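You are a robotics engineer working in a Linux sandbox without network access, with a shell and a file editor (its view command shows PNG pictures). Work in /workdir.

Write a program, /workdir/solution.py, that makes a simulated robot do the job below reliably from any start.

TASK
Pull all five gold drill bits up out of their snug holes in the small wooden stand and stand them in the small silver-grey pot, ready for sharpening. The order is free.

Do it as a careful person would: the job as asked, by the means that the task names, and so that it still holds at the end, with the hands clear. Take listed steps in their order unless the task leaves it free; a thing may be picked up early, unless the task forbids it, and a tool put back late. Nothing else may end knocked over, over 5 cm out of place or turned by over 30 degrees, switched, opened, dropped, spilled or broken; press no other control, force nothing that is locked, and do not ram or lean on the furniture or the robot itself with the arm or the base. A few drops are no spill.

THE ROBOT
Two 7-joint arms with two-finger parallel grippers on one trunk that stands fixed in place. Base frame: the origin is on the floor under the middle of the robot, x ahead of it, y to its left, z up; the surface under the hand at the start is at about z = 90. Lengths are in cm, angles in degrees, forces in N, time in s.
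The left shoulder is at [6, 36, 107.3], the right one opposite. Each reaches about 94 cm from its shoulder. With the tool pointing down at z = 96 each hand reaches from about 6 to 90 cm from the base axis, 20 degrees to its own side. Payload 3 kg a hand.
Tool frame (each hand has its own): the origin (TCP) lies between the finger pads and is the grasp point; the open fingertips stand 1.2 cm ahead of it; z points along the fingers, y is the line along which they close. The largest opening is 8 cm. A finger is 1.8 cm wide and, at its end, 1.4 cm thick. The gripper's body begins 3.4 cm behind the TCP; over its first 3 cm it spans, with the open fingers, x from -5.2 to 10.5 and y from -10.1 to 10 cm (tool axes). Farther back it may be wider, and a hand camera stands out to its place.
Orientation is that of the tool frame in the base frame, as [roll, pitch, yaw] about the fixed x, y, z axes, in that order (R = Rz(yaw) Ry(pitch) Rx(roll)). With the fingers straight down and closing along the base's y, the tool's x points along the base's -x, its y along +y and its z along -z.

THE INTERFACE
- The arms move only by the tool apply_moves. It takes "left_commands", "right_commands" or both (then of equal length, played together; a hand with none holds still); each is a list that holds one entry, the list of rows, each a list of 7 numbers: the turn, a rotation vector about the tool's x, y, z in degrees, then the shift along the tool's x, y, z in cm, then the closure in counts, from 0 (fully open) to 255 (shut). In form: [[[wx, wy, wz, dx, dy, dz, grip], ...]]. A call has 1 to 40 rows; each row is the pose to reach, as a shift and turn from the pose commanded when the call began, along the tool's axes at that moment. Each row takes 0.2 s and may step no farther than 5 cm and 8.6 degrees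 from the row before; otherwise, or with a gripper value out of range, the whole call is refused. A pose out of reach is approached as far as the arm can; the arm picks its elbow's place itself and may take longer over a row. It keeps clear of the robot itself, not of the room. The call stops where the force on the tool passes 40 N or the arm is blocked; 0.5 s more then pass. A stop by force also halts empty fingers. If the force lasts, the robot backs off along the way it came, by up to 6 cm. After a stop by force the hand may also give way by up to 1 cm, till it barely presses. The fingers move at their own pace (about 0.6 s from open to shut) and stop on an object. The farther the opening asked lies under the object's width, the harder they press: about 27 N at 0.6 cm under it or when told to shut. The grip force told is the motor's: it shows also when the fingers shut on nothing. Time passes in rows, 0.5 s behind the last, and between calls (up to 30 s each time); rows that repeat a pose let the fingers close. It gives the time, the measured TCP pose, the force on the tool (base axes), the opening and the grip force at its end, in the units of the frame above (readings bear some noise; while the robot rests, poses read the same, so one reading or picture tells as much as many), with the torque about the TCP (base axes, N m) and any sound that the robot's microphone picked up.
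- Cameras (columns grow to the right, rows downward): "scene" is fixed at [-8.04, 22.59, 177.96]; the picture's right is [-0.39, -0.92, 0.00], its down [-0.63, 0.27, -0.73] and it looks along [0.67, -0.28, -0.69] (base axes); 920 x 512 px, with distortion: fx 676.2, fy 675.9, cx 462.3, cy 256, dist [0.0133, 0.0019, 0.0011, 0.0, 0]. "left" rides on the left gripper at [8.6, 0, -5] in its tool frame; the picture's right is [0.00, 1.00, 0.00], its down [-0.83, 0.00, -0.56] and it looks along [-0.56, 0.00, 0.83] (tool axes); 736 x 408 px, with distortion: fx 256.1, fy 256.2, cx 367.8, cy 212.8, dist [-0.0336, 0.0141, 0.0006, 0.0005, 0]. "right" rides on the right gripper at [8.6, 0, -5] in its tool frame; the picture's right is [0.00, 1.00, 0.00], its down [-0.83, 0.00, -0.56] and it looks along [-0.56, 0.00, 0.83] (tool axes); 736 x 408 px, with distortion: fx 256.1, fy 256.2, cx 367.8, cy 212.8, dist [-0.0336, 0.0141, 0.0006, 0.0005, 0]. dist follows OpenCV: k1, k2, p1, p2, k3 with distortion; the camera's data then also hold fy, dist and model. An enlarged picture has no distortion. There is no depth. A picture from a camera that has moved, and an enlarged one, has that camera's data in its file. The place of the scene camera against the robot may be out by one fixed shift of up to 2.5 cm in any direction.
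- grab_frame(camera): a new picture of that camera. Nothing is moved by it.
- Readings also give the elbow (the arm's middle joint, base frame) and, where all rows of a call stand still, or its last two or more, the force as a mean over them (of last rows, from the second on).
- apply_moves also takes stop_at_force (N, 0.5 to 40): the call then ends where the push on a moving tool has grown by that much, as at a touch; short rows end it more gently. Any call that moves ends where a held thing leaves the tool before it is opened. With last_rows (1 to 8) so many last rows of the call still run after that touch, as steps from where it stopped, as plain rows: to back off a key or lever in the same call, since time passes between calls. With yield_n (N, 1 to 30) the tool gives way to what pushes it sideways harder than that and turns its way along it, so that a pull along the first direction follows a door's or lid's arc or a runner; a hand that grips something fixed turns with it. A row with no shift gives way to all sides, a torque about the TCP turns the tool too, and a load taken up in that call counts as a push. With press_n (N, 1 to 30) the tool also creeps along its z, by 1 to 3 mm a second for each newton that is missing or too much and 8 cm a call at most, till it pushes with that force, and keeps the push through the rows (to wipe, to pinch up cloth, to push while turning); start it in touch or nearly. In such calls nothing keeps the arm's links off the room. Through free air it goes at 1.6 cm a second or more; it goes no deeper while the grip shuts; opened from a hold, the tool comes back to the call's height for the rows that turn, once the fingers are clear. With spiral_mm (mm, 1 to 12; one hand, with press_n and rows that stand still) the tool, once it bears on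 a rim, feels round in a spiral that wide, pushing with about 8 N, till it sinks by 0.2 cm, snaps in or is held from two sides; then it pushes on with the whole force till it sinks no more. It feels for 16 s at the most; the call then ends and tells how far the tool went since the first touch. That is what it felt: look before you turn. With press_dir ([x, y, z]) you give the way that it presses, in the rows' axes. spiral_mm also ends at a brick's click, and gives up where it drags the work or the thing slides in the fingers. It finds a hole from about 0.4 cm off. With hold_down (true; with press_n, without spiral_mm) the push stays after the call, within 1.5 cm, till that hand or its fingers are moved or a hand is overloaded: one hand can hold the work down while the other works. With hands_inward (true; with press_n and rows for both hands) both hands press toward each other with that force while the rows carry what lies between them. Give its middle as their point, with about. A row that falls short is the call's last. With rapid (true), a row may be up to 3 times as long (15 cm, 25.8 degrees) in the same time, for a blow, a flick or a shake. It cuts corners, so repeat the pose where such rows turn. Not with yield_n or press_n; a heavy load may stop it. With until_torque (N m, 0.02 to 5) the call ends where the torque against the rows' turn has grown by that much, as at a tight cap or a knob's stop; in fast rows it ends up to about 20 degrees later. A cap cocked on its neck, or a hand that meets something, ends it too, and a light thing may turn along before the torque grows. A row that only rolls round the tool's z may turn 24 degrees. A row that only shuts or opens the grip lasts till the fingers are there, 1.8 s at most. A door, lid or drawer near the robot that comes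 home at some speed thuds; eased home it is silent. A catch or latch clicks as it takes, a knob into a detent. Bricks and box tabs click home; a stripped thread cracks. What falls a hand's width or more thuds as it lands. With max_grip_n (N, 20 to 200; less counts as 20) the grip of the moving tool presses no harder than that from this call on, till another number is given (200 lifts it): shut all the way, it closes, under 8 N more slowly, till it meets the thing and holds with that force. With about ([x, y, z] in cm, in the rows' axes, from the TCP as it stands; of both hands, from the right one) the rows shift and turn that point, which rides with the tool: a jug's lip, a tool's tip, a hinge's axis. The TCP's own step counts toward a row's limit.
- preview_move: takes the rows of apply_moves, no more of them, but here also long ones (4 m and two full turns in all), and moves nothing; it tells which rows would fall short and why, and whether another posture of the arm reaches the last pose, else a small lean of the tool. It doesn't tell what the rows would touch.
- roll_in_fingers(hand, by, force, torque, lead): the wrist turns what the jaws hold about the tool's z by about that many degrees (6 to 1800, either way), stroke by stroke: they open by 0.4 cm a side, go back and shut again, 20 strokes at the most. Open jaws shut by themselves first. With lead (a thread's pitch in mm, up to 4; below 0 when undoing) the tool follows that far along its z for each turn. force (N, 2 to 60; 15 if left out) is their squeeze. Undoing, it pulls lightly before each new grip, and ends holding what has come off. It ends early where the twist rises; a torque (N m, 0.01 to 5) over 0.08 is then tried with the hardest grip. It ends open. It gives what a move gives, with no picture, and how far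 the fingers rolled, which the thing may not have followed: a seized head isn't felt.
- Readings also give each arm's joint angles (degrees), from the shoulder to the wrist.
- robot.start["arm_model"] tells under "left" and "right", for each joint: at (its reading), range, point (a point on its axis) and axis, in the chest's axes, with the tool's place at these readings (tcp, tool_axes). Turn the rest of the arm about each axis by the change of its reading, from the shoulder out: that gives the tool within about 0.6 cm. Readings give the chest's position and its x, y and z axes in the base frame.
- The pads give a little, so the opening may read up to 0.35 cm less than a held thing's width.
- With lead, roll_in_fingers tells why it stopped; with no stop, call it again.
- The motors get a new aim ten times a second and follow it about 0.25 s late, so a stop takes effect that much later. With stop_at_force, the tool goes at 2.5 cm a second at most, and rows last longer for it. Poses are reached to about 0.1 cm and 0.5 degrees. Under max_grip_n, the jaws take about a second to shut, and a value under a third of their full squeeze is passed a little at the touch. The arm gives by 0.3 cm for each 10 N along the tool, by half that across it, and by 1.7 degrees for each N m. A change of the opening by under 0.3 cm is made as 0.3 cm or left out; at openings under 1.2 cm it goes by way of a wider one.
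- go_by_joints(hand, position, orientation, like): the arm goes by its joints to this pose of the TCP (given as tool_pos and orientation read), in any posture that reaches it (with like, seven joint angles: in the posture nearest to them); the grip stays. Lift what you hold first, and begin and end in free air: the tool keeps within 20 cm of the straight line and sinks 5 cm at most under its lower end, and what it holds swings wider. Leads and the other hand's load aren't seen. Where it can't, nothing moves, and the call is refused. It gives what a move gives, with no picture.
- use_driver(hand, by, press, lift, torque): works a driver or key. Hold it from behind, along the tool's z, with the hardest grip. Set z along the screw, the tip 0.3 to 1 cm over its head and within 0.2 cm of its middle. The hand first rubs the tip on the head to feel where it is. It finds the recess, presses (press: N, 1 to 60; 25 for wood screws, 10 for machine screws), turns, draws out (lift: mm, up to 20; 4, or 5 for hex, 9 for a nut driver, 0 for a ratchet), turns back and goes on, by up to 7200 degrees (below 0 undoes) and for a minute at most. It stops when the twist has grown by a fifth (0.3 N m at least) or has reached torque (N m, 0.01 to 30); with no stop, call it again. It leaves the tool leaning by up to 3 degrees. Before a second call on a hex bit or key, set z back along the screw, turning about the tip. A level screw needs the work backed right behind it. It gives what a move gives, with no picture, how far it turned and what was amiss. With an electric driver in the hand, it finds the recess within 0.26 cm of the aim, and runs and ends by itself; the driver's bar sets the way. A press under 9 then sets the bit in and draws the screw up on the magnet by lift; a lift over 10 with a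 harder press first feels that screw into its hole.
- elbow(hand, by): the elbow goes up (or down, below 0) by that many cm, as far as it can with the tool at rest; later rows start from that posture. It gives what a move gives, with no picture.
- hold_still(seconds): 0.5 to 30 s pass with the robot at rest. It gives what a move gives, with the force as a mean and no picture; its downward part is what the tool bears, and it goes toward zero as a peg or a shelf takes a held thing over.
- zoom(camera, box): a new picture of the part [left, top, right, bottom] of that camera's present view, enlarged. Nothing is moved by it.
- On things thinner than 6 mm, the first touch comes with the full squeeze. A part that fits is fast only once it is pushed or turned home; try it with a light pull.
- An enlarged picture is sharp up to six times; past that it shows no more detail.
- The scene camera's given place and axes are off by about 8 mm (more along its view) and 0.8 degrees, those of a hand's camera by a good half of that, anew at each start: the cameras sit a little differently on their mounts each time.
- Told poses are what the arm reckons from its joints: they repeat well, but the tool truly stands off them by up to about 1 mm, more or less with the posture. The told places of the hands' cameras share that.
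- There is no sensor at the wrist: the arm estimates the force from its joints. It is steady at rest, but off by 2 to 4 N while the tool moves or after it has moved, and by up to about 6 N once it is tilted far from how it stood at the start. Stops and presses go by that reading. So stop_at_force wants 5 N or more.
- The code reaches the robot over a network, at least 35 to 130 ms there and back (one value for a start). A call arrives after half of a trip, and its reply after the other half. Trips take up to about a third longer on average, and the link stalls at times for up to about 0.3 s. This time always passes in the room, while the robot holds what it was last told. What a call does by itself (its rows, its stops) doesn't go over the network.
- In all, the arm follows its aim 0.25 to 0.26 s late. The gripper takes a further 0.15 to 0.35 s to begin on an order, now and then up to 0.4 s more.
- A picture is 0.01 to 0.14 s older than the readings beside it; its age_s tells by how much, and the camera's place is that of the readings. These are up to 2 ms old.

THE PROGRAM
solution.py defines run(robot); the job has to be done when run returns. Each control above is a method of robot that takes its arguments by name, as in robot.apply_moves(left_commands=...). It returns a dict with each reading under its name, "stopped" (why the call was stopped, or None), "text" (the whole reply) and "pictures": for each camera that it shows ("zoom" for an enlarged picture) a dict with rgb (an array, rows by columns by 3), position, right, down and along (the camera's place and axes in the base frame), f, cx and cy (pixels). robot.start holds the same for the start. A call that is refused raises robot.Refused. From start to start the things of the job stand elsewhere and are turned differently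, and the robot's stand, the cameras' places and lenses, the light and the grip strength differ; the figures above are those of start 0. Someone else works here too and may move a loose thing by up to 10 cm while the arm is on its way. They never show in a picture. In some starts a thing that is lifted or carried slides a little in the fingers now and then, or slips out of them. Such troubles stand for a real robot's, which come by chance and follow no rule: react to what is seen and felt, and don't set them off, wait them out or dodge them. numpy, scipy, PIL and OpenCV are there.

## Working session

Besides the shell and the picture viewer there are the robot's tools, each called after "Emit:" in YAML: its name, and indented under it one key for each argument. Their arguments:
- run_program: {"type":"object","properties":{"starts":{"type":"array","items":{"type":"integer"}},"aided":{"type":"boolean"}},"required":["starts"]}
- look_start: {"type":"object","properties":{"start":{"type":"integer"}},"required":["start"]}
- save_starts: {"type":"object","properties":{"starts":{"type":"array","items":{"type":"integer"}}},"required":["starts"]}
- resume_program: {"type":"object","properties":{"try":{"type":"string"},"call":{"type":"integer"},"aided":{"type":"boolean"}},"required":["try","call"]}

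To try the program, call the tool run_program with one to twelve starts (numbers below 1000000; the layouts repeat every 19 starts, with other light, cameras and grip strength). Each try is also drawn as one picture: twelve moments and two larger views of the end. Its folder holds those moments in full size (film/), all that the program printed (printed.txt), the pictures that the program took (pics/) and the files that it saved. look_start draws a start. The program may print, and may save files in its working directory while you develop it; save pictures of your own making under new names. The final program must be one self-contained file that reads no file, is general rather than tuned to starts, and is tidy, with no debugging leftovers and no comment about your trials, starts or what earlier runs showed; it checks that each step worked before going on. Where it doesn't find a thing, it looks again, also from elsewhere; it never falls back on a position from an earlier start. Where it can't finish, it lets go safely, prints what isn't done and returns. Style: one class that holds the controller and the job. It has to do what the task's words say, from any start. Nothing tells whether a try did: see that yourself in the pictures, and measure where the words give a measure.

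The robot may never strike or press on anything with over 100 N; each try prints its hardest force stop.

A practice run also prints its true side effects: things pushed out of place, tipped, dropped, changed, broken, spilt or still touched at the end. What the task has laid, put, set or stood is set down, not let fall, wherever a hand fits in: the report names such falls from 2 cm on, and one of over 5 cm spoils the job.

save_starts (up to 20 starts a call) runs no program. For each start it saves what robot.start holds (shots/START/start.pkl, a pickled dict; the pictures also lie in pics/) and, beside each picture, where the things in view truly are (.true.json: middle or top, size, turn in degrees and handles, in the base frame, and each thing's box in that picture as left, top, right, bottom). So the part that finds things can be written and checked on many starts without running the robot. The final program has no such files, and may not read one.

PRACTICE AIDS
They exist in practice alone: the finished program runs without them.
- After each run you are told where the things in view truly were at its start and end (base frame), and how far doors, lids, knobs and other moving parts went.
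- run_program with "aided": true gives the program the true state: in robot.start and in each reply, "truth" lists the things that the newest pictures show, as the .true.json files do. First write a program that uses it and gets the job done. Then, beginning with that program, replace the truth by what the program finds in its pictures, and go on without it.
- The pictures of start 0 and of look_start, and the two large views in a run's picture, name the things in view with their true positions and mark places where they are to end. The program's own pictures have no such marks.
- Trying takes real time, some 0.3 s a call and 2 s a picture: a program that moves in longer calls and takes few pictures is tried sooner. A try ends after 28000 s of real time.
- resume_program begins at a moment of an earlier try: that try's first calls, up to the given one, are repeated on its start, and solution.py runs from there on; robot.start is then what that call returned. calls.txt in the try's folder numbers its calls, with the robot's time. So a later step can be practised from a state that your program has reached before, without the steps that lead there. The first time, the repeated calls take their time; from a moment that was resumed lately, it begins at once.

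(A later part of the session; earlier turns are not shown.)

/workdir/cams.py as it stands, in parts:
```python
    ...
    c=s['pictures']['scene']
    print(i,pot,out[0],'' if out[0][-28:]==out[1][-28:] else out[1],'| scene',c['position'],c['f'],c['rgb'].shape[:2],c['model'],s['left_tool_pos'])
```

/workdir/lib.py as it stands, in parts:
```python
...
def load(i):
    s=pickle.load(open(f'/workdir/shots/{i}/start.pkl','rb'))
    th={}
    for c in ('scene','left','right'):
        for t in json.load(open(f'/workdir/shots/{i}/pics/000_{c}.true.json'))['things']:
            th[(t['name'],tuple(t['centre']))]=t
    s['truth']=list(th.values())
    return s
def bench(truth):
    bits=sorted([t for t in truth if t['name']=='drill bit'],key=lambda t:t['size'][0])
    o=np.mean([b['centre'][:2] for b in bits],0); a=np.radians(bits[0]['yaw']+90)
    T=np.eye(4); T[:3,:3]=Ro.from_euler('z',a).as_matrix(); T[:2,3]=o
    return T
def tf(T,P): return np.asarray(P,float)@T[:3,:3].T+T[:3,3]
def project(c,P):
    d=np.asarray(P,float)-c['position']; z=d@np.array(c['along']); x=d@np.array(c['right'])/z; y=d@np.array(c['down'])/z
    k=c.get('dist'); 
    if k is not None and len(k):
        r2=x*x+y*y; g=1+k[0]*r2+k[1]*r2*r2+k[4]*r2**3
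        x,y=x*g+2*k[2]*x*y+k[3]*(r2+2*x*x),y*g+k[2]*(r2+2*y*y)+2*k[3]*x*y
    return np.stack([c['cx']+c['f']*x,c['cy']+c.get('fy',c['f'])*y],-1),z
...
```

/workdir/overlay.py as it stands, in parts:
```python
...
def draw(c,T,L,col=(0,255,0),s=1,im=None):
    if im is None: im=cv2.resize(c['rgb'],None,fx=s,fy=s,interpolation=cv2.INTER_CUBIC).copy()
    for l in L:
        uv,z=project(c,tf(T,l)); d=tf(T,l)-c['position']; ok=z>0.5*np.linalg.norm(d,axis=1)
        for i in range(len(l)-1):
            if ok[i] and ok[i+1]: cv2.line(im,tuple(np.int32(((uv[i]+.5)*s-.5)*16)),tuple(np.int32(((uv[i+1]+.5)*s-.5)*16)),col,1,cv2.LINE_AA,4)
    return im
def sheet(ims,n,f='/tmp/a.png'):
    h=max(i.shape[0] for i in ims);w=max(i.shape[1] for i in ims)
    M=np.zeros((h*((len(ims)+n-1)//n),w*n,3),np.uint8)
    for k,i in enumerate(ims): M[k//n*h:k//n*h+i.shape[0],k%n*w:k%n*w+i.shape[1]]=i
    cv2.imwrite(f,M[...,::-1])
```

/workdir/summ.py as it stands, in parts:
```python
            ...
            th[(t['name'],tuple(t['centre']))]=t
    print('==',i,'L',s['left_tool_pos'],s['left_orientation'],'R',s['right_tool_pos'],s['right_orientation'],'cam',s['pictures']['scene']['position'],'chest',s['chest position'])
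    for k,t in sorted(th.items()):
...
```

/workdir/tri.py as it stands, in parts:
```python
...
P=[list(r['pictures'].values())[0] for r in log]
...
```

Emit:
run_program:
  starts: [9]

```text
start 9: the program ran to its end; ended at 19 s after 12 calls; force stops 0; side effects: none; picture: runs/004_start9/film.png
truly, at the start (base frame, cm): drill bit middle [80.0, 23.0, 97.5], turned -90.0 degrees; brush pot middle [42.8, 22.3, 94.3], turned 82.0 degrees; drill bit middle [80.0, 26.0, 97.1], turned -90.0 degrees; drill bit middle [80.0, 29.0, 96.7], turned -90.0 degrees; drill bit middle [80.0, 32.0, 96.3], turned -90.0 degrees; drill bit middle [80.0, 35.0, 95.9], turned -90.0 degrees; chuck guard middle [47.4, 0.1, 127.3], turned to 0.0 degrees (shut 0.0, open 100.0); drill press chuck middle [50.0, 0.0, 125.9], turned to 0.0 degrees (shut 0.0, open 360.0); drill press quill middle [50.0, 0.0, 136.0], slid to -0.0 (shut -0.1, open 6.2); sisal buffing wheel middle [50.0, 39.0, 106.0], turned to 0.0 degrees (shut 0.0, open 360.0); door knob middle [33.0, 40.0, 92.4], turned -90.0 degrees; plain steel plate middle [35.0, 28.0, 90.5], turned -94.0 degrees; buffing machine switch middle [41.4, 60.0, 95.2], turned to -0.0 degrees (shut 0.0, open 50.0); drilled steel plate middle [34.0, -23.0, 90.5], turned -93.0 degrees; tapper slider middle [47.0, -43.0, 115.6], slid to 0.04 (shut 0.0, open 4.1); tapper spindle middle [48.0, -43.0, 115.1], slid to 0.0 (shut 0.0, open 1.2)
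truly, at the end (base frame, cm): drill bit middle [80.0, 23.0, 97.5], turned -90.0 degrees; brush pot middle [42.8, 22.3, 94.3], turned 82.0 degrees; drill bit middle [80.0, 26.0, 97.1], turned -90.0 degrees; drill bit middle [80.0, 29.0, 96.7], turned -90.0 degrees; drill bit middle [80.0, 32.0, 96.3], turned -90.0 degrees; drill bit middle [80.0, 35.0, 95.9], turned -90.0 degrees; chuck guard middle [47.4, 0.1, 127.3], turned to 0.0 degrees (shut 0.0, open 100.0); drill press chuck middle [50.0, 0.0, 125.9], turned to 0.0 degrees (shut 0.0, open 360.0); drill press quill middle [50.0, 0.0, 136.0], slid to -0.0 (shut -0.1, open 6.2); sisal buffing wheel middle [50.0, 39.0, 106.0], turned to 0.0 degrees (shut 0.0, open 360.0); door knob middle [33.0, 40.0, 92.4], turned -90.0 degrees; buffing machine switch middle [41.4, 60.0, 95.2], turned to -0.0 degrees (shut 0.0, open 50.0); plain steel plate middle [35.0, 28.0, 90.5], turned -94.0 degrees; drilled steel plate middle [34.0, -23.0, 90.5], turned -93.0 degrees; tapper slider middle [47.0, -43.0, 115.6], slid to 0.04 (shut 0.0, open 4.1); tapper spindle middle [48.0, -43.0, 115.1], slid to 0.0 (shut 0.0, open 1.2)
truly, parts that move: chuck guard turns from 0 (shut) to 100 (open) degrees: 0 at the start, 0 to 0 on the way, 0 at the end; drill press chuck turns from 0 (shut) to 360 (open) degrees: 0 at the start, 0 to 0 on the way, 0 at the end; drill press quill slides from -1 (shut) to 62 (open) mm: -0 at the start, -0 to -0 on the way, -0 at the end; sisal buffing wheel turns from 0 (shut) to 360 (open) degrees: 0 at the start, 0 to 0 on the way, 0 at the end; buffing machine switch turns from 0 (shut) to 50 (open) degrees: -0 at the start, -0 to -0 on the way, -0 at the end; tapper slider slides from 0 (shut) to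 41 (open) mm: 0.4 at the start, 0.4 to 0.4 on the way, 0.4 at the end; tapper spindle slides from 0 (shut) to 12 (open) mm: 0 at the start, 0 to 0 on the way, 0 at the end
(2.0, [41.19, 41.38, 128.28], [157.2, 0.1, -148.4], 8.01, [-5.7, -27.6, 6.5, 115.0, -16.9, 104.1, 28.9], None)
(5.7, [41.18, 41.36, 128.3], [179.7, 22.9, -58.4], 8.01, [-24.6, -29.7, 19.7, 115.2, -11.4, 102.4, 112.0], None)
(7.8, [41.19, 41.35, 128.3], [180.0, 22.8, -58.4], 0.68, [-24.5, -29.8, 19.7, 115.4, -11.4, 102.1, 112.1], None)
(11.5, [41.2, 41.35, 128.28], [157.1, -0.2, -148.7], 0.68, [-6.0, -27.5, 6.7, 114.9, -16.9, 104.2, 28.5], None)
(15.2, [41.18, 41.34, 128.33], [-179.9, -22.7, 121.2], 0.68, [11.0, -27.4, -5.6, 114.3, -21.2, 106.4, -56.0], None)
(18.7, [41.13, 41.3, 128.27], [-157.6, -4.0, 40.6], 0.68, [26.2, -28.9, -16.1, 114.0, -25.2, 108.8, -130.6], None)
```

```bash
cd /workdir; cp runs/004_start9/log.pkl handviews.pkl; cat > ov2.py <<'E'
from overlay import *
log=pickle.load(open('handviews.pkl','rb'))
ims=[]
for k in (0,2,4,5):
    r,c=log[k]
    T=np.eye(4);T[:3,:3]=Ro.from_euler('xyz',r['left_orientation'],degrees=True).as_matrix();T[:3,3]=r['left_tool_pos']
    # rectify onto the plane through the tool axis that faces the camera
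    ax=0 if k in(0,3,5) else 1
    a=np.arange(-13,13,.035); z=np.arange(-22,4,.035)
    A,Z=np.meshgrid(a,z); P=np.zeros(A.shape+(3,)); P[...,ax]=A; P[...,2]=Z
    uv,_=project(c,tf(T,P)); im=cv2.remap(c['rgb'],uv[...,0].astype('f'),uv[...,1].astype('f'),cv2.INTER_CUBIC)
    o=im.copy()
    for g in range(-12,13,2): x=int((g+13)/.035); cv2.line(o,(x,0),(x,999),(0,255,255) if g else (255,0,0),1); cv2.putText(im,str(g),(x+2,735),0,.4,(255,255,0));cv2.putText(o,str(g),(x+2,735),0,.4,(255,255,0))
    for g in range(-22,4,2): y=int((g+22)/.035); cv2.line(o,(0,y),(999,y),(0,255,255) if g else (255,0,0),1); cv2.putText(im,str(g),(2,y-2),0,.4,(255,255,0));cv2.putText(o,str(g),(2,y-2),0,.4,(255,255,0))
    ims.append(cv2.addWeighted(im,.6,o,.4,0))
    print(k,tf(np.linalg.inv(T),c['position']))
sheet(ims,2)
E
python3 ov2.py
```

```text
0 [-0.07 49.72 -4.15]
2 [-49.73  -0.04  -4.12]
4 [49.71 -0.26 -4.18]
5 [  8.64 -48.99  -4.2 ]
```

View /tmp/a.png

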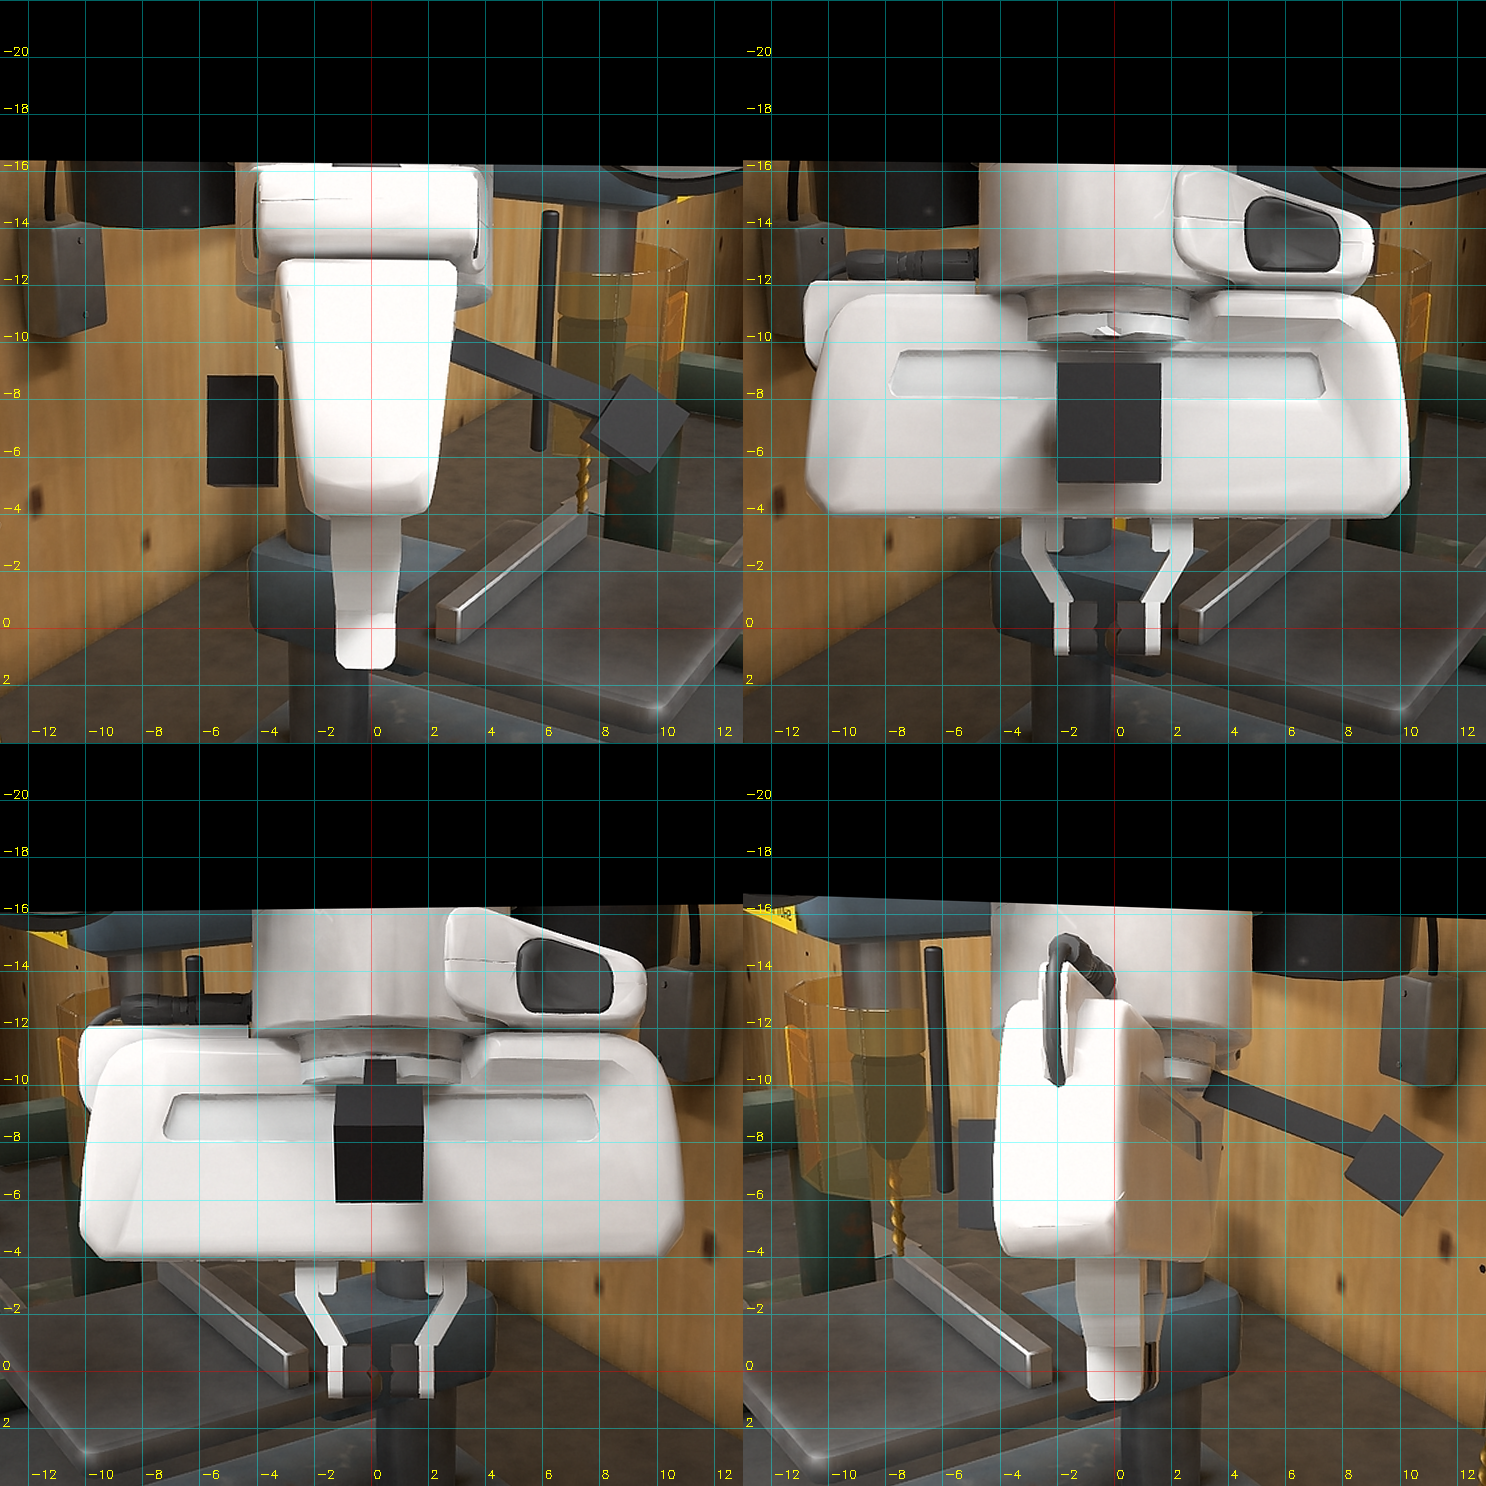

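```bash
cd /workdir; cat >> lib.py <<'E'
class Arm:
    def __init__(s,start,h):
        m=start['arm_model'][h]; c=np.array([0,0,107.3])
        s.at=np.radians(m['at']); s.ax=np.array(m['axis']); s.ax/=np.linalg.norm(s.ax,axis=1)[:,None]; s.pt=np.array(m['point'])+c
        s.tcp=np.array(m['tcp'])+c; s.R=Ro.from_matrix(np.array(m['tool_axes']).T).as_matrix(); s.rng=np.radians(m['range'])
    def fk(s,q):
        R=np.eye(3);t=np.zeros(3);A=[];P=[]
        for i in range(7):
            A.append(R@s.ax[i]);P.append(R@s.pt[i]+t)
            Q=Ro.from_rotvec(s.ax[i]*(q[i]-s.at[i])).as_matrix(); t=t+R@(s.pt[i]-Q@s.pt[i]); R=R@Q
        p=R@s.tcp+t; A=np.array(A);P=np.array(P)
        return p,R@s.R,np.vstack([np.cross(A,p-P).T,A.T])
    def ik(s,q,p,R,W=np.ones(7)):
        q=q.copy()
        for _ in range(20):
            a,B,J=s.fk(q); e=np.r_[p-a,Ro.from_matrix(R@B.T).as_rotvec()]
            if abs(e).max()<1e-4: break
            q+=W*np.linalg.pinv(J*W)@e if 0 else W*(np.linalg.pinv(J*W)@e)
        return q
E
cat > solution.py <<'E'
import sys; sys.path.insert(0,'/workdir')
from lib import *
def run(robot):
    s=robot.start; A=Arm(s,'left')
    st={'p':np.array(s['left_tool_pos']),'R':Ro.from_euler('xyz',s['left_orientation'],degrees=True).as_matrix(),'q':np.radians(s['left_joint angles'])}
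    log=[]
    def go(p,R,grip=0,n=None):
        d=st['R'].T@(np.array(p)-st['p']); w=Ro.from_matrix(st['R'].T@R).as_rotvec(degrees=True)
        n=n or int(max(np.linalg.norm(d)/3,np.linalg.norm(w)/6,1))+1
        rows=[[*(w*k/n),*(d*k/n),grip] for k in range(1,n+1)]
        r=robot.apply_moves(left_commands=[[list(map(float,x)) for x in rows]])
        q=st['q']; path=[]
        for x in rows:
            path.append((st['p']+st['R']@x[3:6],st['R']@Ro.from_rotvec(x[:3],degrees=True).as_matrix())); q=A.ik(q,*path[-1])
        log.append((st['q'],path,np.radians(r['left_joint angles'])))
        st['p']=np.array(p,float); st['R']=R; st['q']=np.radians(r['left_joint angles'])
        print('go',n,r['time'],np.array(r['left_tool_pos'])-p,np.array(r['left_joint angles']),'pred err',np.degrees(q-st['q']),r['stopped'],'fk',A.fk(st['q'])[0]-r['left_tool_pos'])
        return r
    def gj(q):
        p,R,_=A.fk(q)
        try: r=robot.go_by_joints(hand='left',position=p.tolist(),orientation=Ro.from_matrix(R).as_euler('xyz',degrees=True).tolist(),like=np.degrees(q).tolist())
        except robot.Refused as e: print('refused',e); return
        st['p']=p; st['R']=R; st['q']=np.radians(r['left_joint angles'])
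        print('gj',r['time'],np.array(r['left_tool_pos'])-p,np.degrees(q),np.degrees(st['q']-q),r['stopped'],r['text'].split('\n')[-1][:200])
    D=np.diag([-1.,1,-1])
    def RR(yaw=0,pitch=0): return Ro.from_euler('yz',[-pitch,yaw],degrees=True).as_matrix()@D
    def swivel(q,a):
        p,R,_=A.fk(q)
        for _ in range(20):
            n=np.linalg.svd(A.fk(q)[2])[2][-1]; n*=np.sign(n[2]); q=A.ik(q+n*a/20,p,R)
        return q
    go([50,0,120],RR())
    gj(swivel(st['q'],1.0))
    go([50,0,120],RR(),n=10)
    for k in range(2): go([50,0,110],RR()); go([50,0,120],RR())
    go([50,0,110],RR(),n=30); go([50,0,120],RR(),n=30)
    gj(swivel(st['q'],-2.0))
    go([50,0,120],RR(),n=10)
    for k in range(2): go([50,0,110],RR()); go([50,0,120],RR())
    gj(swivel(st['q'],.1))
    gj(swivel(st['q'],.9))
    go([65,20,115],RR(30,30)); go([40,20,115],RR(-60,30)); go([45,40,115],RR(-90,60)); go([60,20,115],RR(0,0)); go([60,20,115],RR(100,0)); go([50,20,115],RR(100,45));go([60,20,115],RR(0,0));
    go([70,30,110],RR(0,45));go([50,20,115],RR(0,-45));go([30,20,115],RR(0,-45));go([30,20,115],RR(0,0))
    gj(A.ik(st['q'],np.array([50,30,118.]),RR(45,20)))
    gj(st['q']+np.radians([0,0,0,0,0,0,-150]))
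    pickle.dump(log,open('log.pkl','wb'))
E
```

```text
(no output)
```

Emit:
run_program:
  starts: [12]

```text
start 12: the program ran to its end; ended at 80 s after 30 calls; force stops 0; side effects: none; picture: runs/005_start12/film.png
truly, at the start (base frame, cm): drill bit middle [-2.0, -105.0, 97.5], turned -180.0 degrees; brush pot middle [21.6, -80.5, 94.3], turned -165.0 degrees; drill bit middle [1.0, -105.0, 97.1], turned -180.0 degrees; drill bit middle [4.0, -105.0, 96.7], turned -180.0 degrees; drill bit middle [7.0, -105.0, 96.3], turned -180.0 degrees; drill bit middle [10.0, -105.0, 95.9], turned -180.0 degrees; sisal buffing wheel middle [14.0, -75.0, 106.0], turned to 0.0 degrees (shut 0.0, open 360.0); drill press speed dial middle [-17.5, -80.0, 143.0], turned to 0.0 degrees (shut 0.0, open 120.0); door knob middle [15.0, -58.0, 92.4], turned 180.0 degrees; plain steel plate middle [3.0, -60.0, 90.5], turned 177.0 degrees; buffing machine switch middle [35.0, -66.4, 95.2], turned to -0.0 degrees (shut 0.0, open 50.0)
truly, at the end (base frame, cm): drill bit middle [-2.0, -105.0, 97.5], turned -180.0 degrees; brush pot middle [21.6, -80.5, 94.3], turned -165.0 degrees; drill bit middle [1.0, -105.0, 97.1], turned -180.0 degrees; drill bit middle [4.0, -105.0, 96.7], turned -180.0 degrees; drill bit middle [7.0, -105.0, 96.3], turned -180.0 degrees; drill bit middle [10.0, -105.0, 95.9], turned -180.0 degrees; sisal buffing wheel middle [14.0, -75.0, 106.0], turned to 0.0 degrees (shut 0.0, open 360.0); drill press speed dial middle [-17.5, -80.0, 143.0], turned to 0.0 degrees (shut 0.0, open 120.0); door knob middle [15.0, -58.0, 92.4], turned 180.0 degrees; plain steel plate middle [3.0, -60.0, 90.5], turned 177.0 degrees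; buffing machine switch middle [35.0, -66.4, 95.2], turned to -0.0 degrees (shut 0.0, open 50.0)
truly, parts that move: sisal buffing wheel turns from 0 (shut) to 360 (open) degrees: 0 at the start, 0 to 0 on the way, 0 at the end; drill press speed dial turns from 0 (shut) to 120 (open) degrees: 0 at the start, 0 to 0 on the way, 0 at the end; buffing machine switch turns from 0 (shut) to 50 (open) degrees: -0 at the start, -0 to -0 on the way, -0 at the end
 0.   0.06]
gj 37.1 [-0.02  0.01  0.04] [ 63.37   1.06 -24.33  98.3    0.41  80.6   38.96] [ 4.03  0.14 -4.07 -0.2   0.19  0.2  -0.06] None chest axes: [[1.0, 0.0, 0.0], [0.0, 1.0, 0.0], [0.0, 0.0, 1.0]]
gj 38.8 [-0.01  0.06 -0.02] [31.15  1.07  8.26 98.1  -0.13 80.8  39.42] [ 36.25   0.13 -36.66  -0.     0.73   0.    -0.52] None chest axes: [[1.0, 0.0, 0.0], [0.0, 1.0, 0.0], [0.0, 0.0, 1.0]]
go 9 41.2 [-0.01  0.04 -0.02] [ 53.9  -1.4 -33.8 114.9 -30.9  50.   66.6] pred err [ 3.05  0.05 -2.88 -0.16 -0.11  0.35  0.26] None fk [0.04 0.05 0.03]
go 16 45.0 [-0.05 -0.02 -0.05] [ 69.  -65.  -43.  155.2 -33.8  54.1  -9.6] pred err [-1.24  1.17  0.88 -0.03  1.87 -0.63 -1.19] None fk [0.02 0.03 0.01]
go 8 47.2 [-0.04 -0.01 -0.01] [ 64.1 -83.7 -69.2 136.6 -14.9  75.1 -69.5] pred err [  5.07 -12.48   1.22  -0.77 -10.82   4.12   9.89] None fk [0.02 0.07 0.  ]
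go 18 51.4 [-0.01  0.09  0.08] [ 68.6   0.4 -52.4 106.4   0.5  73.5  16. ] pred err [ 2.73 -0.02 -2.56  0.14 -0.18 -0.26  0.28] None fk [ 0.01  0.03 -0.03]
go 17 55.5 [ 0.   -0.01  0.04] [ 64.5   0.4 -48.  106.4   0.2  73.4 116.6] pred err [ 4.59 -0.03 -4.71  0.13  0.1  -0.15 -0.31] None fk [-0.02 -0.08  0.  ]
go 8 59.6 [0.06 0.01 0.04] [ 107.    65.8 -105.   108.8   16.7   96.2   88.8] pred err [-34.   -63.9   65.73  -1.36 -47.34   7.1   46.2 ] None fk [-0.03 -0.    0.08]
go 18 64.0 [-0.02  0.04  0.  ] [102.6  12.4 -91.8 106.3  12.7  74.5   7.2] pred err [ 0.01 -1.47  0.64  0.01 -1.35 -0.29  1.09] None fk [-0.02 -0.03 -0.01]
go 8 66.2 [ 0.02 -0.07  0.1 ] [ 76.8   8.2 -70.1 129.6  15.3   3.1  -5. ] pred err [-1.69 -0.65  1.19  0.37 -4.59 -0.4   3.77] None fk [0.02 0.02 0.01]
go 16 70.0 [0.02 0.01 0.03] [ 137.2  -28.4 -108.7   90.8   -2.7  118.6   35.6] pred err [ 1.03  0.83 -1.54 -0.16  0.64  0.13 -0.93] None fk [-0.02  0.05 -0.02]
go 7 72.2 [-0.1   0.02  0.01] [ 80.8 -36.2 -49.2 131.    4.3 108.7  46.3] pred err [-3.79  2.54  2.61 -0.14  1.31  0.19 -2.79] None fk [ 0.01 -0.01  0.01]
go 8 74.5 [-0.08  0.03  0.  ] [ 69.  -57.1 -24.7 149.  -20.7  85.6  56.7] pred err [ 0.12  0.23 -0.16 -0.2   0.02  0.16 -0.19] None fk [ 0.02 -0.03  0.01]
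gj 76.1 [ 0.07 -0.02  0.  ] [ 52.96 -32.84 -31.18 132.17 -36.94  72.87  80.05] [ 1.34 -0.06 -1.02 -0.37 -0.46  0.73  0.45] None chest axes: [[1.0, 0.0, 0.0001], [0.0, 1.0, 0.0], [-0.0001, 0.0, 1.0]]
gj 80.4 [-0.05  0.02 -0.  ] [ 54.3 -32.9 -32.2 131.8 -37.4  73.6 -69.5] [ 1.3 -0.4 -0.9 -0.2 -0.6  0.7  0.3] None chest axes: [[1.0, 0.0, 0.0], [0.0, 1.0, -0.0001], [0.0, 0.0001, 1.0]]
```

```bash
cd /workdir; cat runs/005*/printed.txt | sed 's/  */ /g'
```

```text
go 3 1.2 [ 0. -0.06 0. ] [35.4 1. 3.9 98.2 0. 80.7 39.3] pred err [ 0.24 0.04 -0.2 0.04 -0.07 0.02 0.04] None fk [0.02 0.06 0.08]
gj 3.1 [-0.01 -0.04 0. ] [-4.84 1.39 44.66 98.21 -0.92 80.71 39.96] [ 12.54 -0.09 -12.66 -0.21 0.22 0.19 -0.16] None chest axes: [[1.0, 0.0, 0.0], [0.0, 1.0, 0.0001], [0.0, -0.0001, 1.0]]
go 10 5.8 [ 0.02 -0.02 -0.02] [ 7.8 1.3 31.8 98.2 -0.7 80.7 39.8] pred err [-0.12 -0.08 0.18 0.04 0.04 0.03 -0.04] None fk [ 0.07 0.06 -0.01]
go 4 7.2 [ 0.04 0.04 -0.02] [ 8.3 2.9 31.5 111.2 -1.6 66.4 40.4] pred err [-0.34 -0.09 0.38 0.04 -0.02 -0.01 0.05] None fk [-0.01 -0.03 -0.04]
go 4 8.6 [-0.02 0.03 -0.01] [ 8.5 1.1 31.1 98.4 -0.6 80.7 39.7] pred err [-0.33 0.11 0.39 -0.16 -0.05 0.03 0.05] None fk [-0.01 0.03 -0.03]
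go 4 10.0 [-0.05 0.02 0.04] [ 9. 2.7 30.8 111.3 -1.5 66.4 40.4] pred err [-0.35 0.09 0.37 -0.06 -0.08 -0.01 0.02] None fk [ 0.02 0. -0.03]
go 4 11.4 [-0.01 -0.03 -0.01] [ 9.2 1.2 30.4 98.3 -0.6 80.7 39.7] pred err [-0.33 0. 0.38 -0.06 -0.03 0.03 0.04] None fk [ 0.03 0.06 -0.03]
go 30 18.0 [ 0.02 -0.02 -0.03] [ 9.7 2.8 30.1 111.2 -1.6 66.4 40.4] pred err [-0.35 -0.03 0.36 0.04 0.06 -0.01 -0.01] None fk [0.01 0.03 0.02]
go 30 24.6 [-0.05 0.03 -0.02] [ 9.8 1.1 29.8 98.4 -0.5 80.6 39.7] pred err [-0.23 0.09 0.27 -0.16 -0.11 0.13 0.03] None fk [ 0.02 -0.02 -0.01]
gj 27.6 [-0.02 0.05 0. ] [ 90.31 1.54 -51.71 98.39 1.28 80.61 38.43] [-16.91 -0.44 17.21 0.11 -0.68 -0.01 0.37] None chest axes: [[1.0, 0.0, 0.0], [0.0, 1.0, 0.0], [0.0, 0.0, 1.0]]
go 10 30.2 [-0.05 0.06 -0.03] [ 73.4 1.1 -34.4 98.5 0.6 80.6 38.8] pred err [-0.01 0.16 -0.1 -0.26 0.12 0.13 -0.02] None fk [-0.03 -0.05 -0.04]
go 4 31.8 [0.03 0.01 0.03] [ 71.6 2.9 -32.9 111.1 1.7 66.4 38.1] pred err [ 1.6 -0. -1.6 0.13 0.08 -0. -0.08] None fk [ 0.04 -0.03 0.03]
go 4 33.2 [-0.03 0.03 -0.02] [ 70.3 1.1 -31.3 98.4 0.6 80.6 38.9] pred err [ 1.47 0.14 -1.56 -0.16 0.07 0.13 -0.09] None fk [-0.02 -0.04 -0. ]
go 4 34.5 [ 0. -0. -0.04] [ 68.7 2.8 -29.9 111.2 1.5 66.4 38.2] pred err [ 1.44 -0. -1.48 0.03 0.08 -0.01 -0.04] None fk [ 0.01 -0.01 0.02]
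go 4 36.0 [-0.01 -0. -0.02] [ 67.4 1.1 -28.4 98.3 0.5 80.6 38.9] pred err [ 1.43 0.1 -1.48 -0.06 0.1 0.13 -0.04] None fk [0.02 0. 0.06]
gj 37.1 [-0.02 0.01 0.04] [ 63.37 1.06 -24.33 98.3 0.41 80.6 38.96] [ 4.03 0.14 -4.07 -0.2 0.19 0.2 -0.06] None chest axes: [[1.0, 0.0, 0.0], [0.0, 1.0, 0.0], [0.0, 0.0, 1.0]]
gj 38.8 [-0.01 0.06 -0.02] [31.15 1.07 8.26 98.1 -0.13 80.8 39.42] [ 36.25 0.13 -36.66 -0. 0.73 0. -0.52] None chest axes: [[1.0, 0.0, 0.0], [0.0, 1.0, 0.0], [0.0, 0.0, 1.0]]
go 9 41.2 [-0.01 0.04 -0.02] [ 53.9 -1.4 -33.8 114.9 -30.9 50. 66.6] pred err [ 3.05 0.05 -2.88 -0.16 -0.11 0.35 0.26] None fk [0.04 0.05 0.03]
go 16 45.0 [-0.05 -0.02 -0.05] [ 69. -65. -43. 155.2 -33.8 54.1 -9.6] pred err [-1.24 1.17 0.88 -0.03 1.87 -0.63 -1.19] None fk [0.02 0.03 0.01]
go 8 47.2 [-0.04 -0.01 -0.01] [ 64.1 -83.7 -69.2 136.6 -14.9 75.1 -69.5] pred err [ 5.07 -12.48 1.22 -0.77 -10.82 4.12 9.89] None fk [0.02 0.07 0. ]
go 18 51.4 [-0.01 0.09 0.08] [ 68.6 0.4 -52.4 106.4 0.5 73.5 16. ] pred err [ 2.73 -0.02 -2.56 0.14 -0.18 -0.26 0.28] None fk [ 0.01 0.03 -0.03]
go 17 55.5 [ 0. -0.01 0.04] [ 64.5 0.4 -48. 106.4 0.2 73.4 116.6] pred err [ 4.59 -0.03 -4.71 0.13 0.1 -0.15 -0.31] None fk [-0.02 -0.08 0. ]
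go 8 59.6 [0.06 0.01 0.04] [ 107. 65.8 -105. 108.8 16.7 96.2 88.8] pred err [-34. -63.9 65.73 -1.36 -47.34 7.1 46.2 ] None fk [-0.03 -0. 0.08]
go 18 64.0 [-0.02 0.04 0. ] [102.6 12.4 -91.8 106.3 12.7 74.5 7.2] pred err [ 0.01 -1.47 0.64 0.01 -1.35 -0.29 1.09] None fk [-0.02 -0.03 -0.01]
go 8 66.2 [ 0.02 -0.07 0.1 ] [ 76.8 8.2 -70.1 129.6 15.3 3.1 -5. ] pred err [-1.69 -0.65 1.19 0.37 -4.59 -0.4 3.77] None fk [0.02 0.02 0.01]
go 16 70.0 [0.02 0.01 0.03] [ 137.2 -28.4 -108.7 90.8 -2.7 118.6 35.6] pred err [ 1.03 0.83 -1.54 -0.16 0.64 0.13 -0.93] None fk [-0.02 0.05 -0.02]
go 7 72.2 [-0.1 0.02 0.01] [ 80.8 -36.2 -49.2 131. 4.3 108.7 46.3] pred err [-3.79 2.54 2.61 -0.14 1.31 0.19 -2.79] None fk [ 0.01 -0.01 0.01]
go 8 74.5 [-0.08 0.03 0. ] [ 69. -57.1 -24.7 149. -20.7 85.6 56.7] pred err [ 0.12 0.23 -0.16 -0.2 0.02 0.16 -0.19] None fk [ 0.02 -0.03 0.01]
gj 76.1 [ 0.07 -0.02 0. ] [ 52.96 -32.84 -31.18 132.17 -36.94 72.87 80.05] [ 1.34 -0.06 -1.02 -0.37 -0.46 0.73 0.45] None chest axes: [[1.0, 0.0, 0.0001], [0.0, 1.0, 0.0], [-0.0001, 0.0, 1.0]]
gj 80.4 [-0.05 0.02 -0. ] [ 54.3 -32.9 -32.2 131.8 -37.4 73.6 -69.5] [ 1.3 -0.4 -0.9 -0.2 -0.6 0.7 0.3] None chest axes: [[1.0, 0.0, 0.0], [0.0, 1.0, -0.0001], [0.0, 0.0001, 1.0]]
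```

```bash
cd /workdir; cat > solution.py <<'E'
import sys; sys.path.insert(0,'/workdir')
from lib import *
def run(robot):
    s=robot.start; T=bench(s['truth'])
    st={'p':np.array(s['left_tool_pos']),'R':Ro.from_euler('xyz',s['left_orientation'],degrees=True).as_matrix(),'g':0}
    log=[]
    def go(p,R=None,grip=None,step=3,tag='',**kw):
        R=st['R'] if R is None else R; grip=st['g'] if grip is None else grip; st['g']=grip
        d=st['R'].T@(np.array(p)-st['p']); w=Ro.from_matrix(st['R'].T@R).as_rotvec(degrees=True)
        n=int(max(np.linalg.norm(d)/step,np.linalg.norm(w)/6,0))+1
        rows=[[*(w*k/n),*(d*k/n),grip] for k in range(1,n+1)]
        r=robot.apply_moves(left_commands=[[list(map(float,x)) for x in rows]],**kw)
        st['p']=np.array(p,float); st['R']=R
        if r['stopped']: st['p']=np.array(r['left_tool_pos'])
        print(tag,r['time'],np.array(r['left_tool_pos'])-p,'F',r['left_force'],'w',r['left_width'],r['left_grasp_force'],r['stopped'],[l for l in r['text'].split('\n') if not l.startswith(('left','right','chest','time'))])
        return r
    def pic(tag):
        r=robot.grab_frame(camera='left'); log.append((tag,r,st['p'].copy(),st['R'].copy()))
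        for t in r['truth']:
            if t['name'] in('drill bit','brush pot') and (t['name']!='drill bit' or np.hypot(*(np.array(t['centre'])[:2]-T[:2,3]))>7 or t['centre'][2]>98): print('     ',t['name'],t['size'][0],t['centre'],t['tilt'],t['foot_top_z'])
        return r
    D=np.diag([-1.,1,-1])
    def RR(yaw=0,pitch=0): return Ro.from_euler('yz',[-pitch,yaw],degrees=True).as_matrix()@D
    pot=np.array([t['centre'] for t in s['truth'] if 'pot' in t['name']][0])
    go(st['p']*[1,1,0]+[0,0,126]); go(tf(T,[-8,0,122]))
    for k,(yaw,pitch) in enumerate([(0,0),(0,0),(0,20),(-90,0),(0,35)]):
        d=.6+.1*k; L=10.3+.8*k; top=tf(T,[0,6-3*k,90.8+L]); R=RR(yaw,pitch); g=top-[0,0,1.2]
        print('BIT',d)
        op=int(255*(1-(d+.8)/8))
        go(g+[0,0,14],R,op); go(g+[0,0,6]); pic('pre'); go(g,step=1.5,tag='at')
        go(g,grip=255,tag='shut'); go(g,tag='hold'); pic('shut')
        for h in (.2,.5,1,2,3,4.5): go(g+[0,0,h],step=.5,tag='pull')
        up=np.array([0,0,15.]); go(g+up,RR(0,pitch))
        r=pic('held'); pot=np.array([t['centre'] for t in r['truth'] if 'pot' in t['name']]+[pot])[0]
        off=np.array([np.cos(k*1.257),np.sin(k*1.257),0])*1.2
        e=np.r_[pot[:2],90.5+L-1.2]+off
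        go(e+[0,0,15],tag='over'); go(e+[0,0,10]); r=pic('hover')
        go(e+[0,0,2],step=1.5,tag='in'); go(e+[0,0,-1],step=.25,stop_at_force=5,tag='down'); go(st['p'],tag='rest'); pic('down')
        go(st['p'],grip=int(255*(1-(d+1.2)/8)),tag='open'); go(st['p']+[0,0,12],tag='up'); pic('after')
    go(np.r_[pot[:2]+[6,0],112],RR(0,0),0); pic('end')
    pickle.dump(log,open('log.pkl','wb'))
E
```

```text
(no output)
```

Emit:
run_program:
  starts: [0]
  aided: true

```text
start 0: the program ran to its end; ended at 137 s after 129 calls; force stops 0; side effects: none; picture: runs/006_start0/film.png
truly, at the start (base frame, cm): drill bit middle [75.0, 18.0, 97.5], turned -90.0 degrees; brush pot middle [60.5, 29.8, 94.3], turned 162.0 degrees; drill bit middle [75.0, 21.0, 97.1], turned -90.0 degrees; drill bit middle [75.0, 24.0, 96.7], turned -90.0 degrees; drill bit middle [75.0, 27.0, 96.3], turned -90.0 degrees; drill bit middle [75.0, 30.0, 95.9], turned -90.0 degrees; tapper crank middle [43.0, -52.5, 120.0], turned to 0.0 degrees (shut 0.0, open 360.0); sisal buffing wheel middle [45.0, 34.0, 106.0], turned to 0.0 degrees (shut 0.0, open 360.0); tapper spindle middle [43.0, -48.0, 115.1], slid to 0.0 (shut 0.0, open 1.2); tapper slider middle [42.0, -48.0, 115.6], slid to 0.04 (shut 0.0, open 4.1); aluminum strip middle [67.8, -70.6, 90.1], turned -10.0 degrees; second strip end middle [66.5, -78.0, 90.1], turned to 0.0 degrees (shut 0.0, open 130.0); spray can middle [83.0, -37.0, 100.0], turned -90.0 degrees; buffing machine switch middle [36.4, 55.0, 95.2], turned to -0.0 degrees (shut 0.0, open 50.0); aluminum strip middle [39.5, -73.0, 90.1], turned -90.0 degrees; drill press speed dial middle [50.0, 2.5, 143.0], turned to 0.0 degrees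 (shut 0.0, open 120.0)
truly, at the end (base frame, cm): drill bit middle [61.3, 28.3, 97.1], turned -90.0 degrees; brush pot middle [60.5, 29.8, 94.3], turned 162.0 degrees; drill bit middle [59.7, 29.2, 96.7], turned 1.0 degrees; drill bit middle [59.9, 30.3, 96.3], turned -91.0 degrees; drill bit middle [61.1, 31.7, 95.9], turned -90.0 degrees; drill bit middle [60.5, 31.0, 95.2], turned -89.0 degrees; sisal buffing wheel middle [45.0, 34.0, 106.0], turned to -2.2 degrees (shut 0.0, open 360.0); tapper crank middle [43.0, -52.5, 120.0], turned to 0.0 degrees (shut 0.0, open 360.0); tapper spindle middle [43.0, -48.0, 115.1], slid to 0.0 (shut 0.0, open 1.2); tapper slider middle [42.0, -48.0, 115.6], slid to 0.04 (shut 0.0, open 4.1); aluminum strip middle [67.8, -70.6, 90.1], turned -10.0 degrees; second strip end middle [66.5, -78.0, 90.1], turned to 0.0 degrees (shut 0.0, open 130.0); compound box middle [70.0, 57.0, 92.0], turned -82.0 degrees; spray can middle [83.0, -37.0, 100.0], turned -90.0 degrees; aluminum strip middle [39.5, -73.0, 90.1], turned -90.0 degrees; oil bottle middle [75.0, -27.0, 98.5], turned -90.0 degrees
truly, parts that move: tapper crank turns from 0 (shut) to 360 (open) degrees: 0 at the start, 0 to 0 on the way, 0 at the end; sisal buffing wheel turns from 0 (shut) to 360 (open) degrees: 0 at the start, -2.8 to 0 on the way, -2.2 at the end; tapper spindle slides from 0 (shut) to 12 (open) mm: 0 at the start, 0 to 0 on the way, 0 at the end; tapper slider slides from 0 (shut) to 41 (open) mm: 0.4 at the start, 0.4 to 0.4 on the way, 0.4 at the end; second strip end turns from 0 (shut) to 130 (open) degrees: 0 at the start, 0 to 0 on the way, 0 at the end; buffing machine switch turns from 0 (shut) to 50 (open) degrees: -0 at the start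, -0 to -0 on the way, -0 at the end; drill press speed dial turns from 0 (shut) to 120 (open) degrees: 0 at the start, 0 to 0 on the way, 0 at the end; cotton buffing wheel turns from 0 (shut) to 360 (open) degrees: 0 at the start, 0 to 0 on the way, 0 at the end
0.0, -1.2] w 0.99 27.7 stopped in row 6 (left hand): the arm was blocked (hand on something outside); the commanded pose is now the measured one ['the left wrist leant on something, up to 26 N', 'hardest press of base, trunk or arm so far: 42 N', 'stops so far: 2', 'stopped in row 6 (left hand): the arm was blocked (hand on something outside); the commanded pose is now the measured one']
down 131.4 [ 0.2  -0.26  4.29] F [-1.5, 0.4, -2.0] w 0.99 26.9 stopped in row 4 (left hand): the arm was blocked (hand on something outside); the commanded pose is now the measured one ['the left wrist leant on something, up to 44 N', 'hardest press of base, trunk or arm so far: 43 N', 'stops so far: 3', 'stopped in row 4 (left hand): the arm was blocked (hand on something outside); the commanded pose is now the measured one']
rest 132.2 [0. 0. 0.] F [-1.3, 0.5, -2.0] w 0.99 27.5 None ['the left wrist leant on something, up to 13 N', 'hardest press of base, trunk or arm so far: 43 N', 'stops so far: 3']
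      drill bit 1.0 [61.2, 28.4, 100.3] 1 [93.6, 107.1]
      brush pot 6.0 [60.5, 29.8, 94.3] 0 [90.0, 98.5]
      drill bit 0.9 [59.7, 29.2, 96.7] 0 [90.4, 103.1]
      drill bit 0.8 [59.9, 30.3, 96.3] 0 [90.4, 102.3]
      drill bit 0.7 [61.1, 31.7, 95.9] 8 [90.4, 101.5]
      drill bit 0.6 [60.5, 31.0, 95.2] 25 [90.3, 100.0]
open 133.6 [-0.04 -0.07  0.03] F [-0.7, 0.3, -0.2] w 2.19 0.0 None ['the left wrist leant on something, up to 18 N', 'hardest press of base, trunk or arm so far: 43 N', 'stops so far: 3']
up 135.2 [-0.36  0.12 -0.18] F [1.3, 0.8, -0.9] w 2.19 0.1 None ['the left wrist leant on something, up to 11 N', 'hardest press of base, trunk or arm so far: 43 N', 'stops so far: 3']
      drill bit 1.0 [61.3, 28.3, 97.1] 0 [90.4, 103.9]
      brush pot 6.0 [60.5, 29.8, 94.3] 0 [90.0, 98.5]
      drill bit 0.9 [59.7, 29.2, 96.7] 0 [90.4, 103.1]
      drill bit 0.8 [59.9, 30.3, 96.3] 0 [90.4, 102.3]
      drill bit 0.7 [61.1, 31.7, 95.9] 8 [90.4, 101.5]
      drill bit 0.6 [60.5, 31.0, 95.2] 25 [90.3, 100.0]
 137.1 [-0.25  0.09  0.04] F [-1.5, 0.2, -1.1] w 8.0 0.1 None ['hardest press of base, trunk or arm so far: 43 N', 'stops so far: 3']
      drill bit 1.0 [61.3, 28.3, 97.1] 0 [90.4, 103.9]
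      brush pot 6.0 [60.5, 29.8, 94.3] 0 [90.0, 98.5]
      drill bit 0.9 [59.7, 29.2, 96.7] 0 [90.4, 103.1]
      drill bit 0.8 [59.9, 30.3, 96.3] 0 [90.4, 102.3]
      drill bit 0.7 [61.1, 31.7, 95.9] 8 [90.4, 101.5]
      drill bit 0.6 [60.5, 31.0, 95.2] 25 [90.3, 100.0]
```

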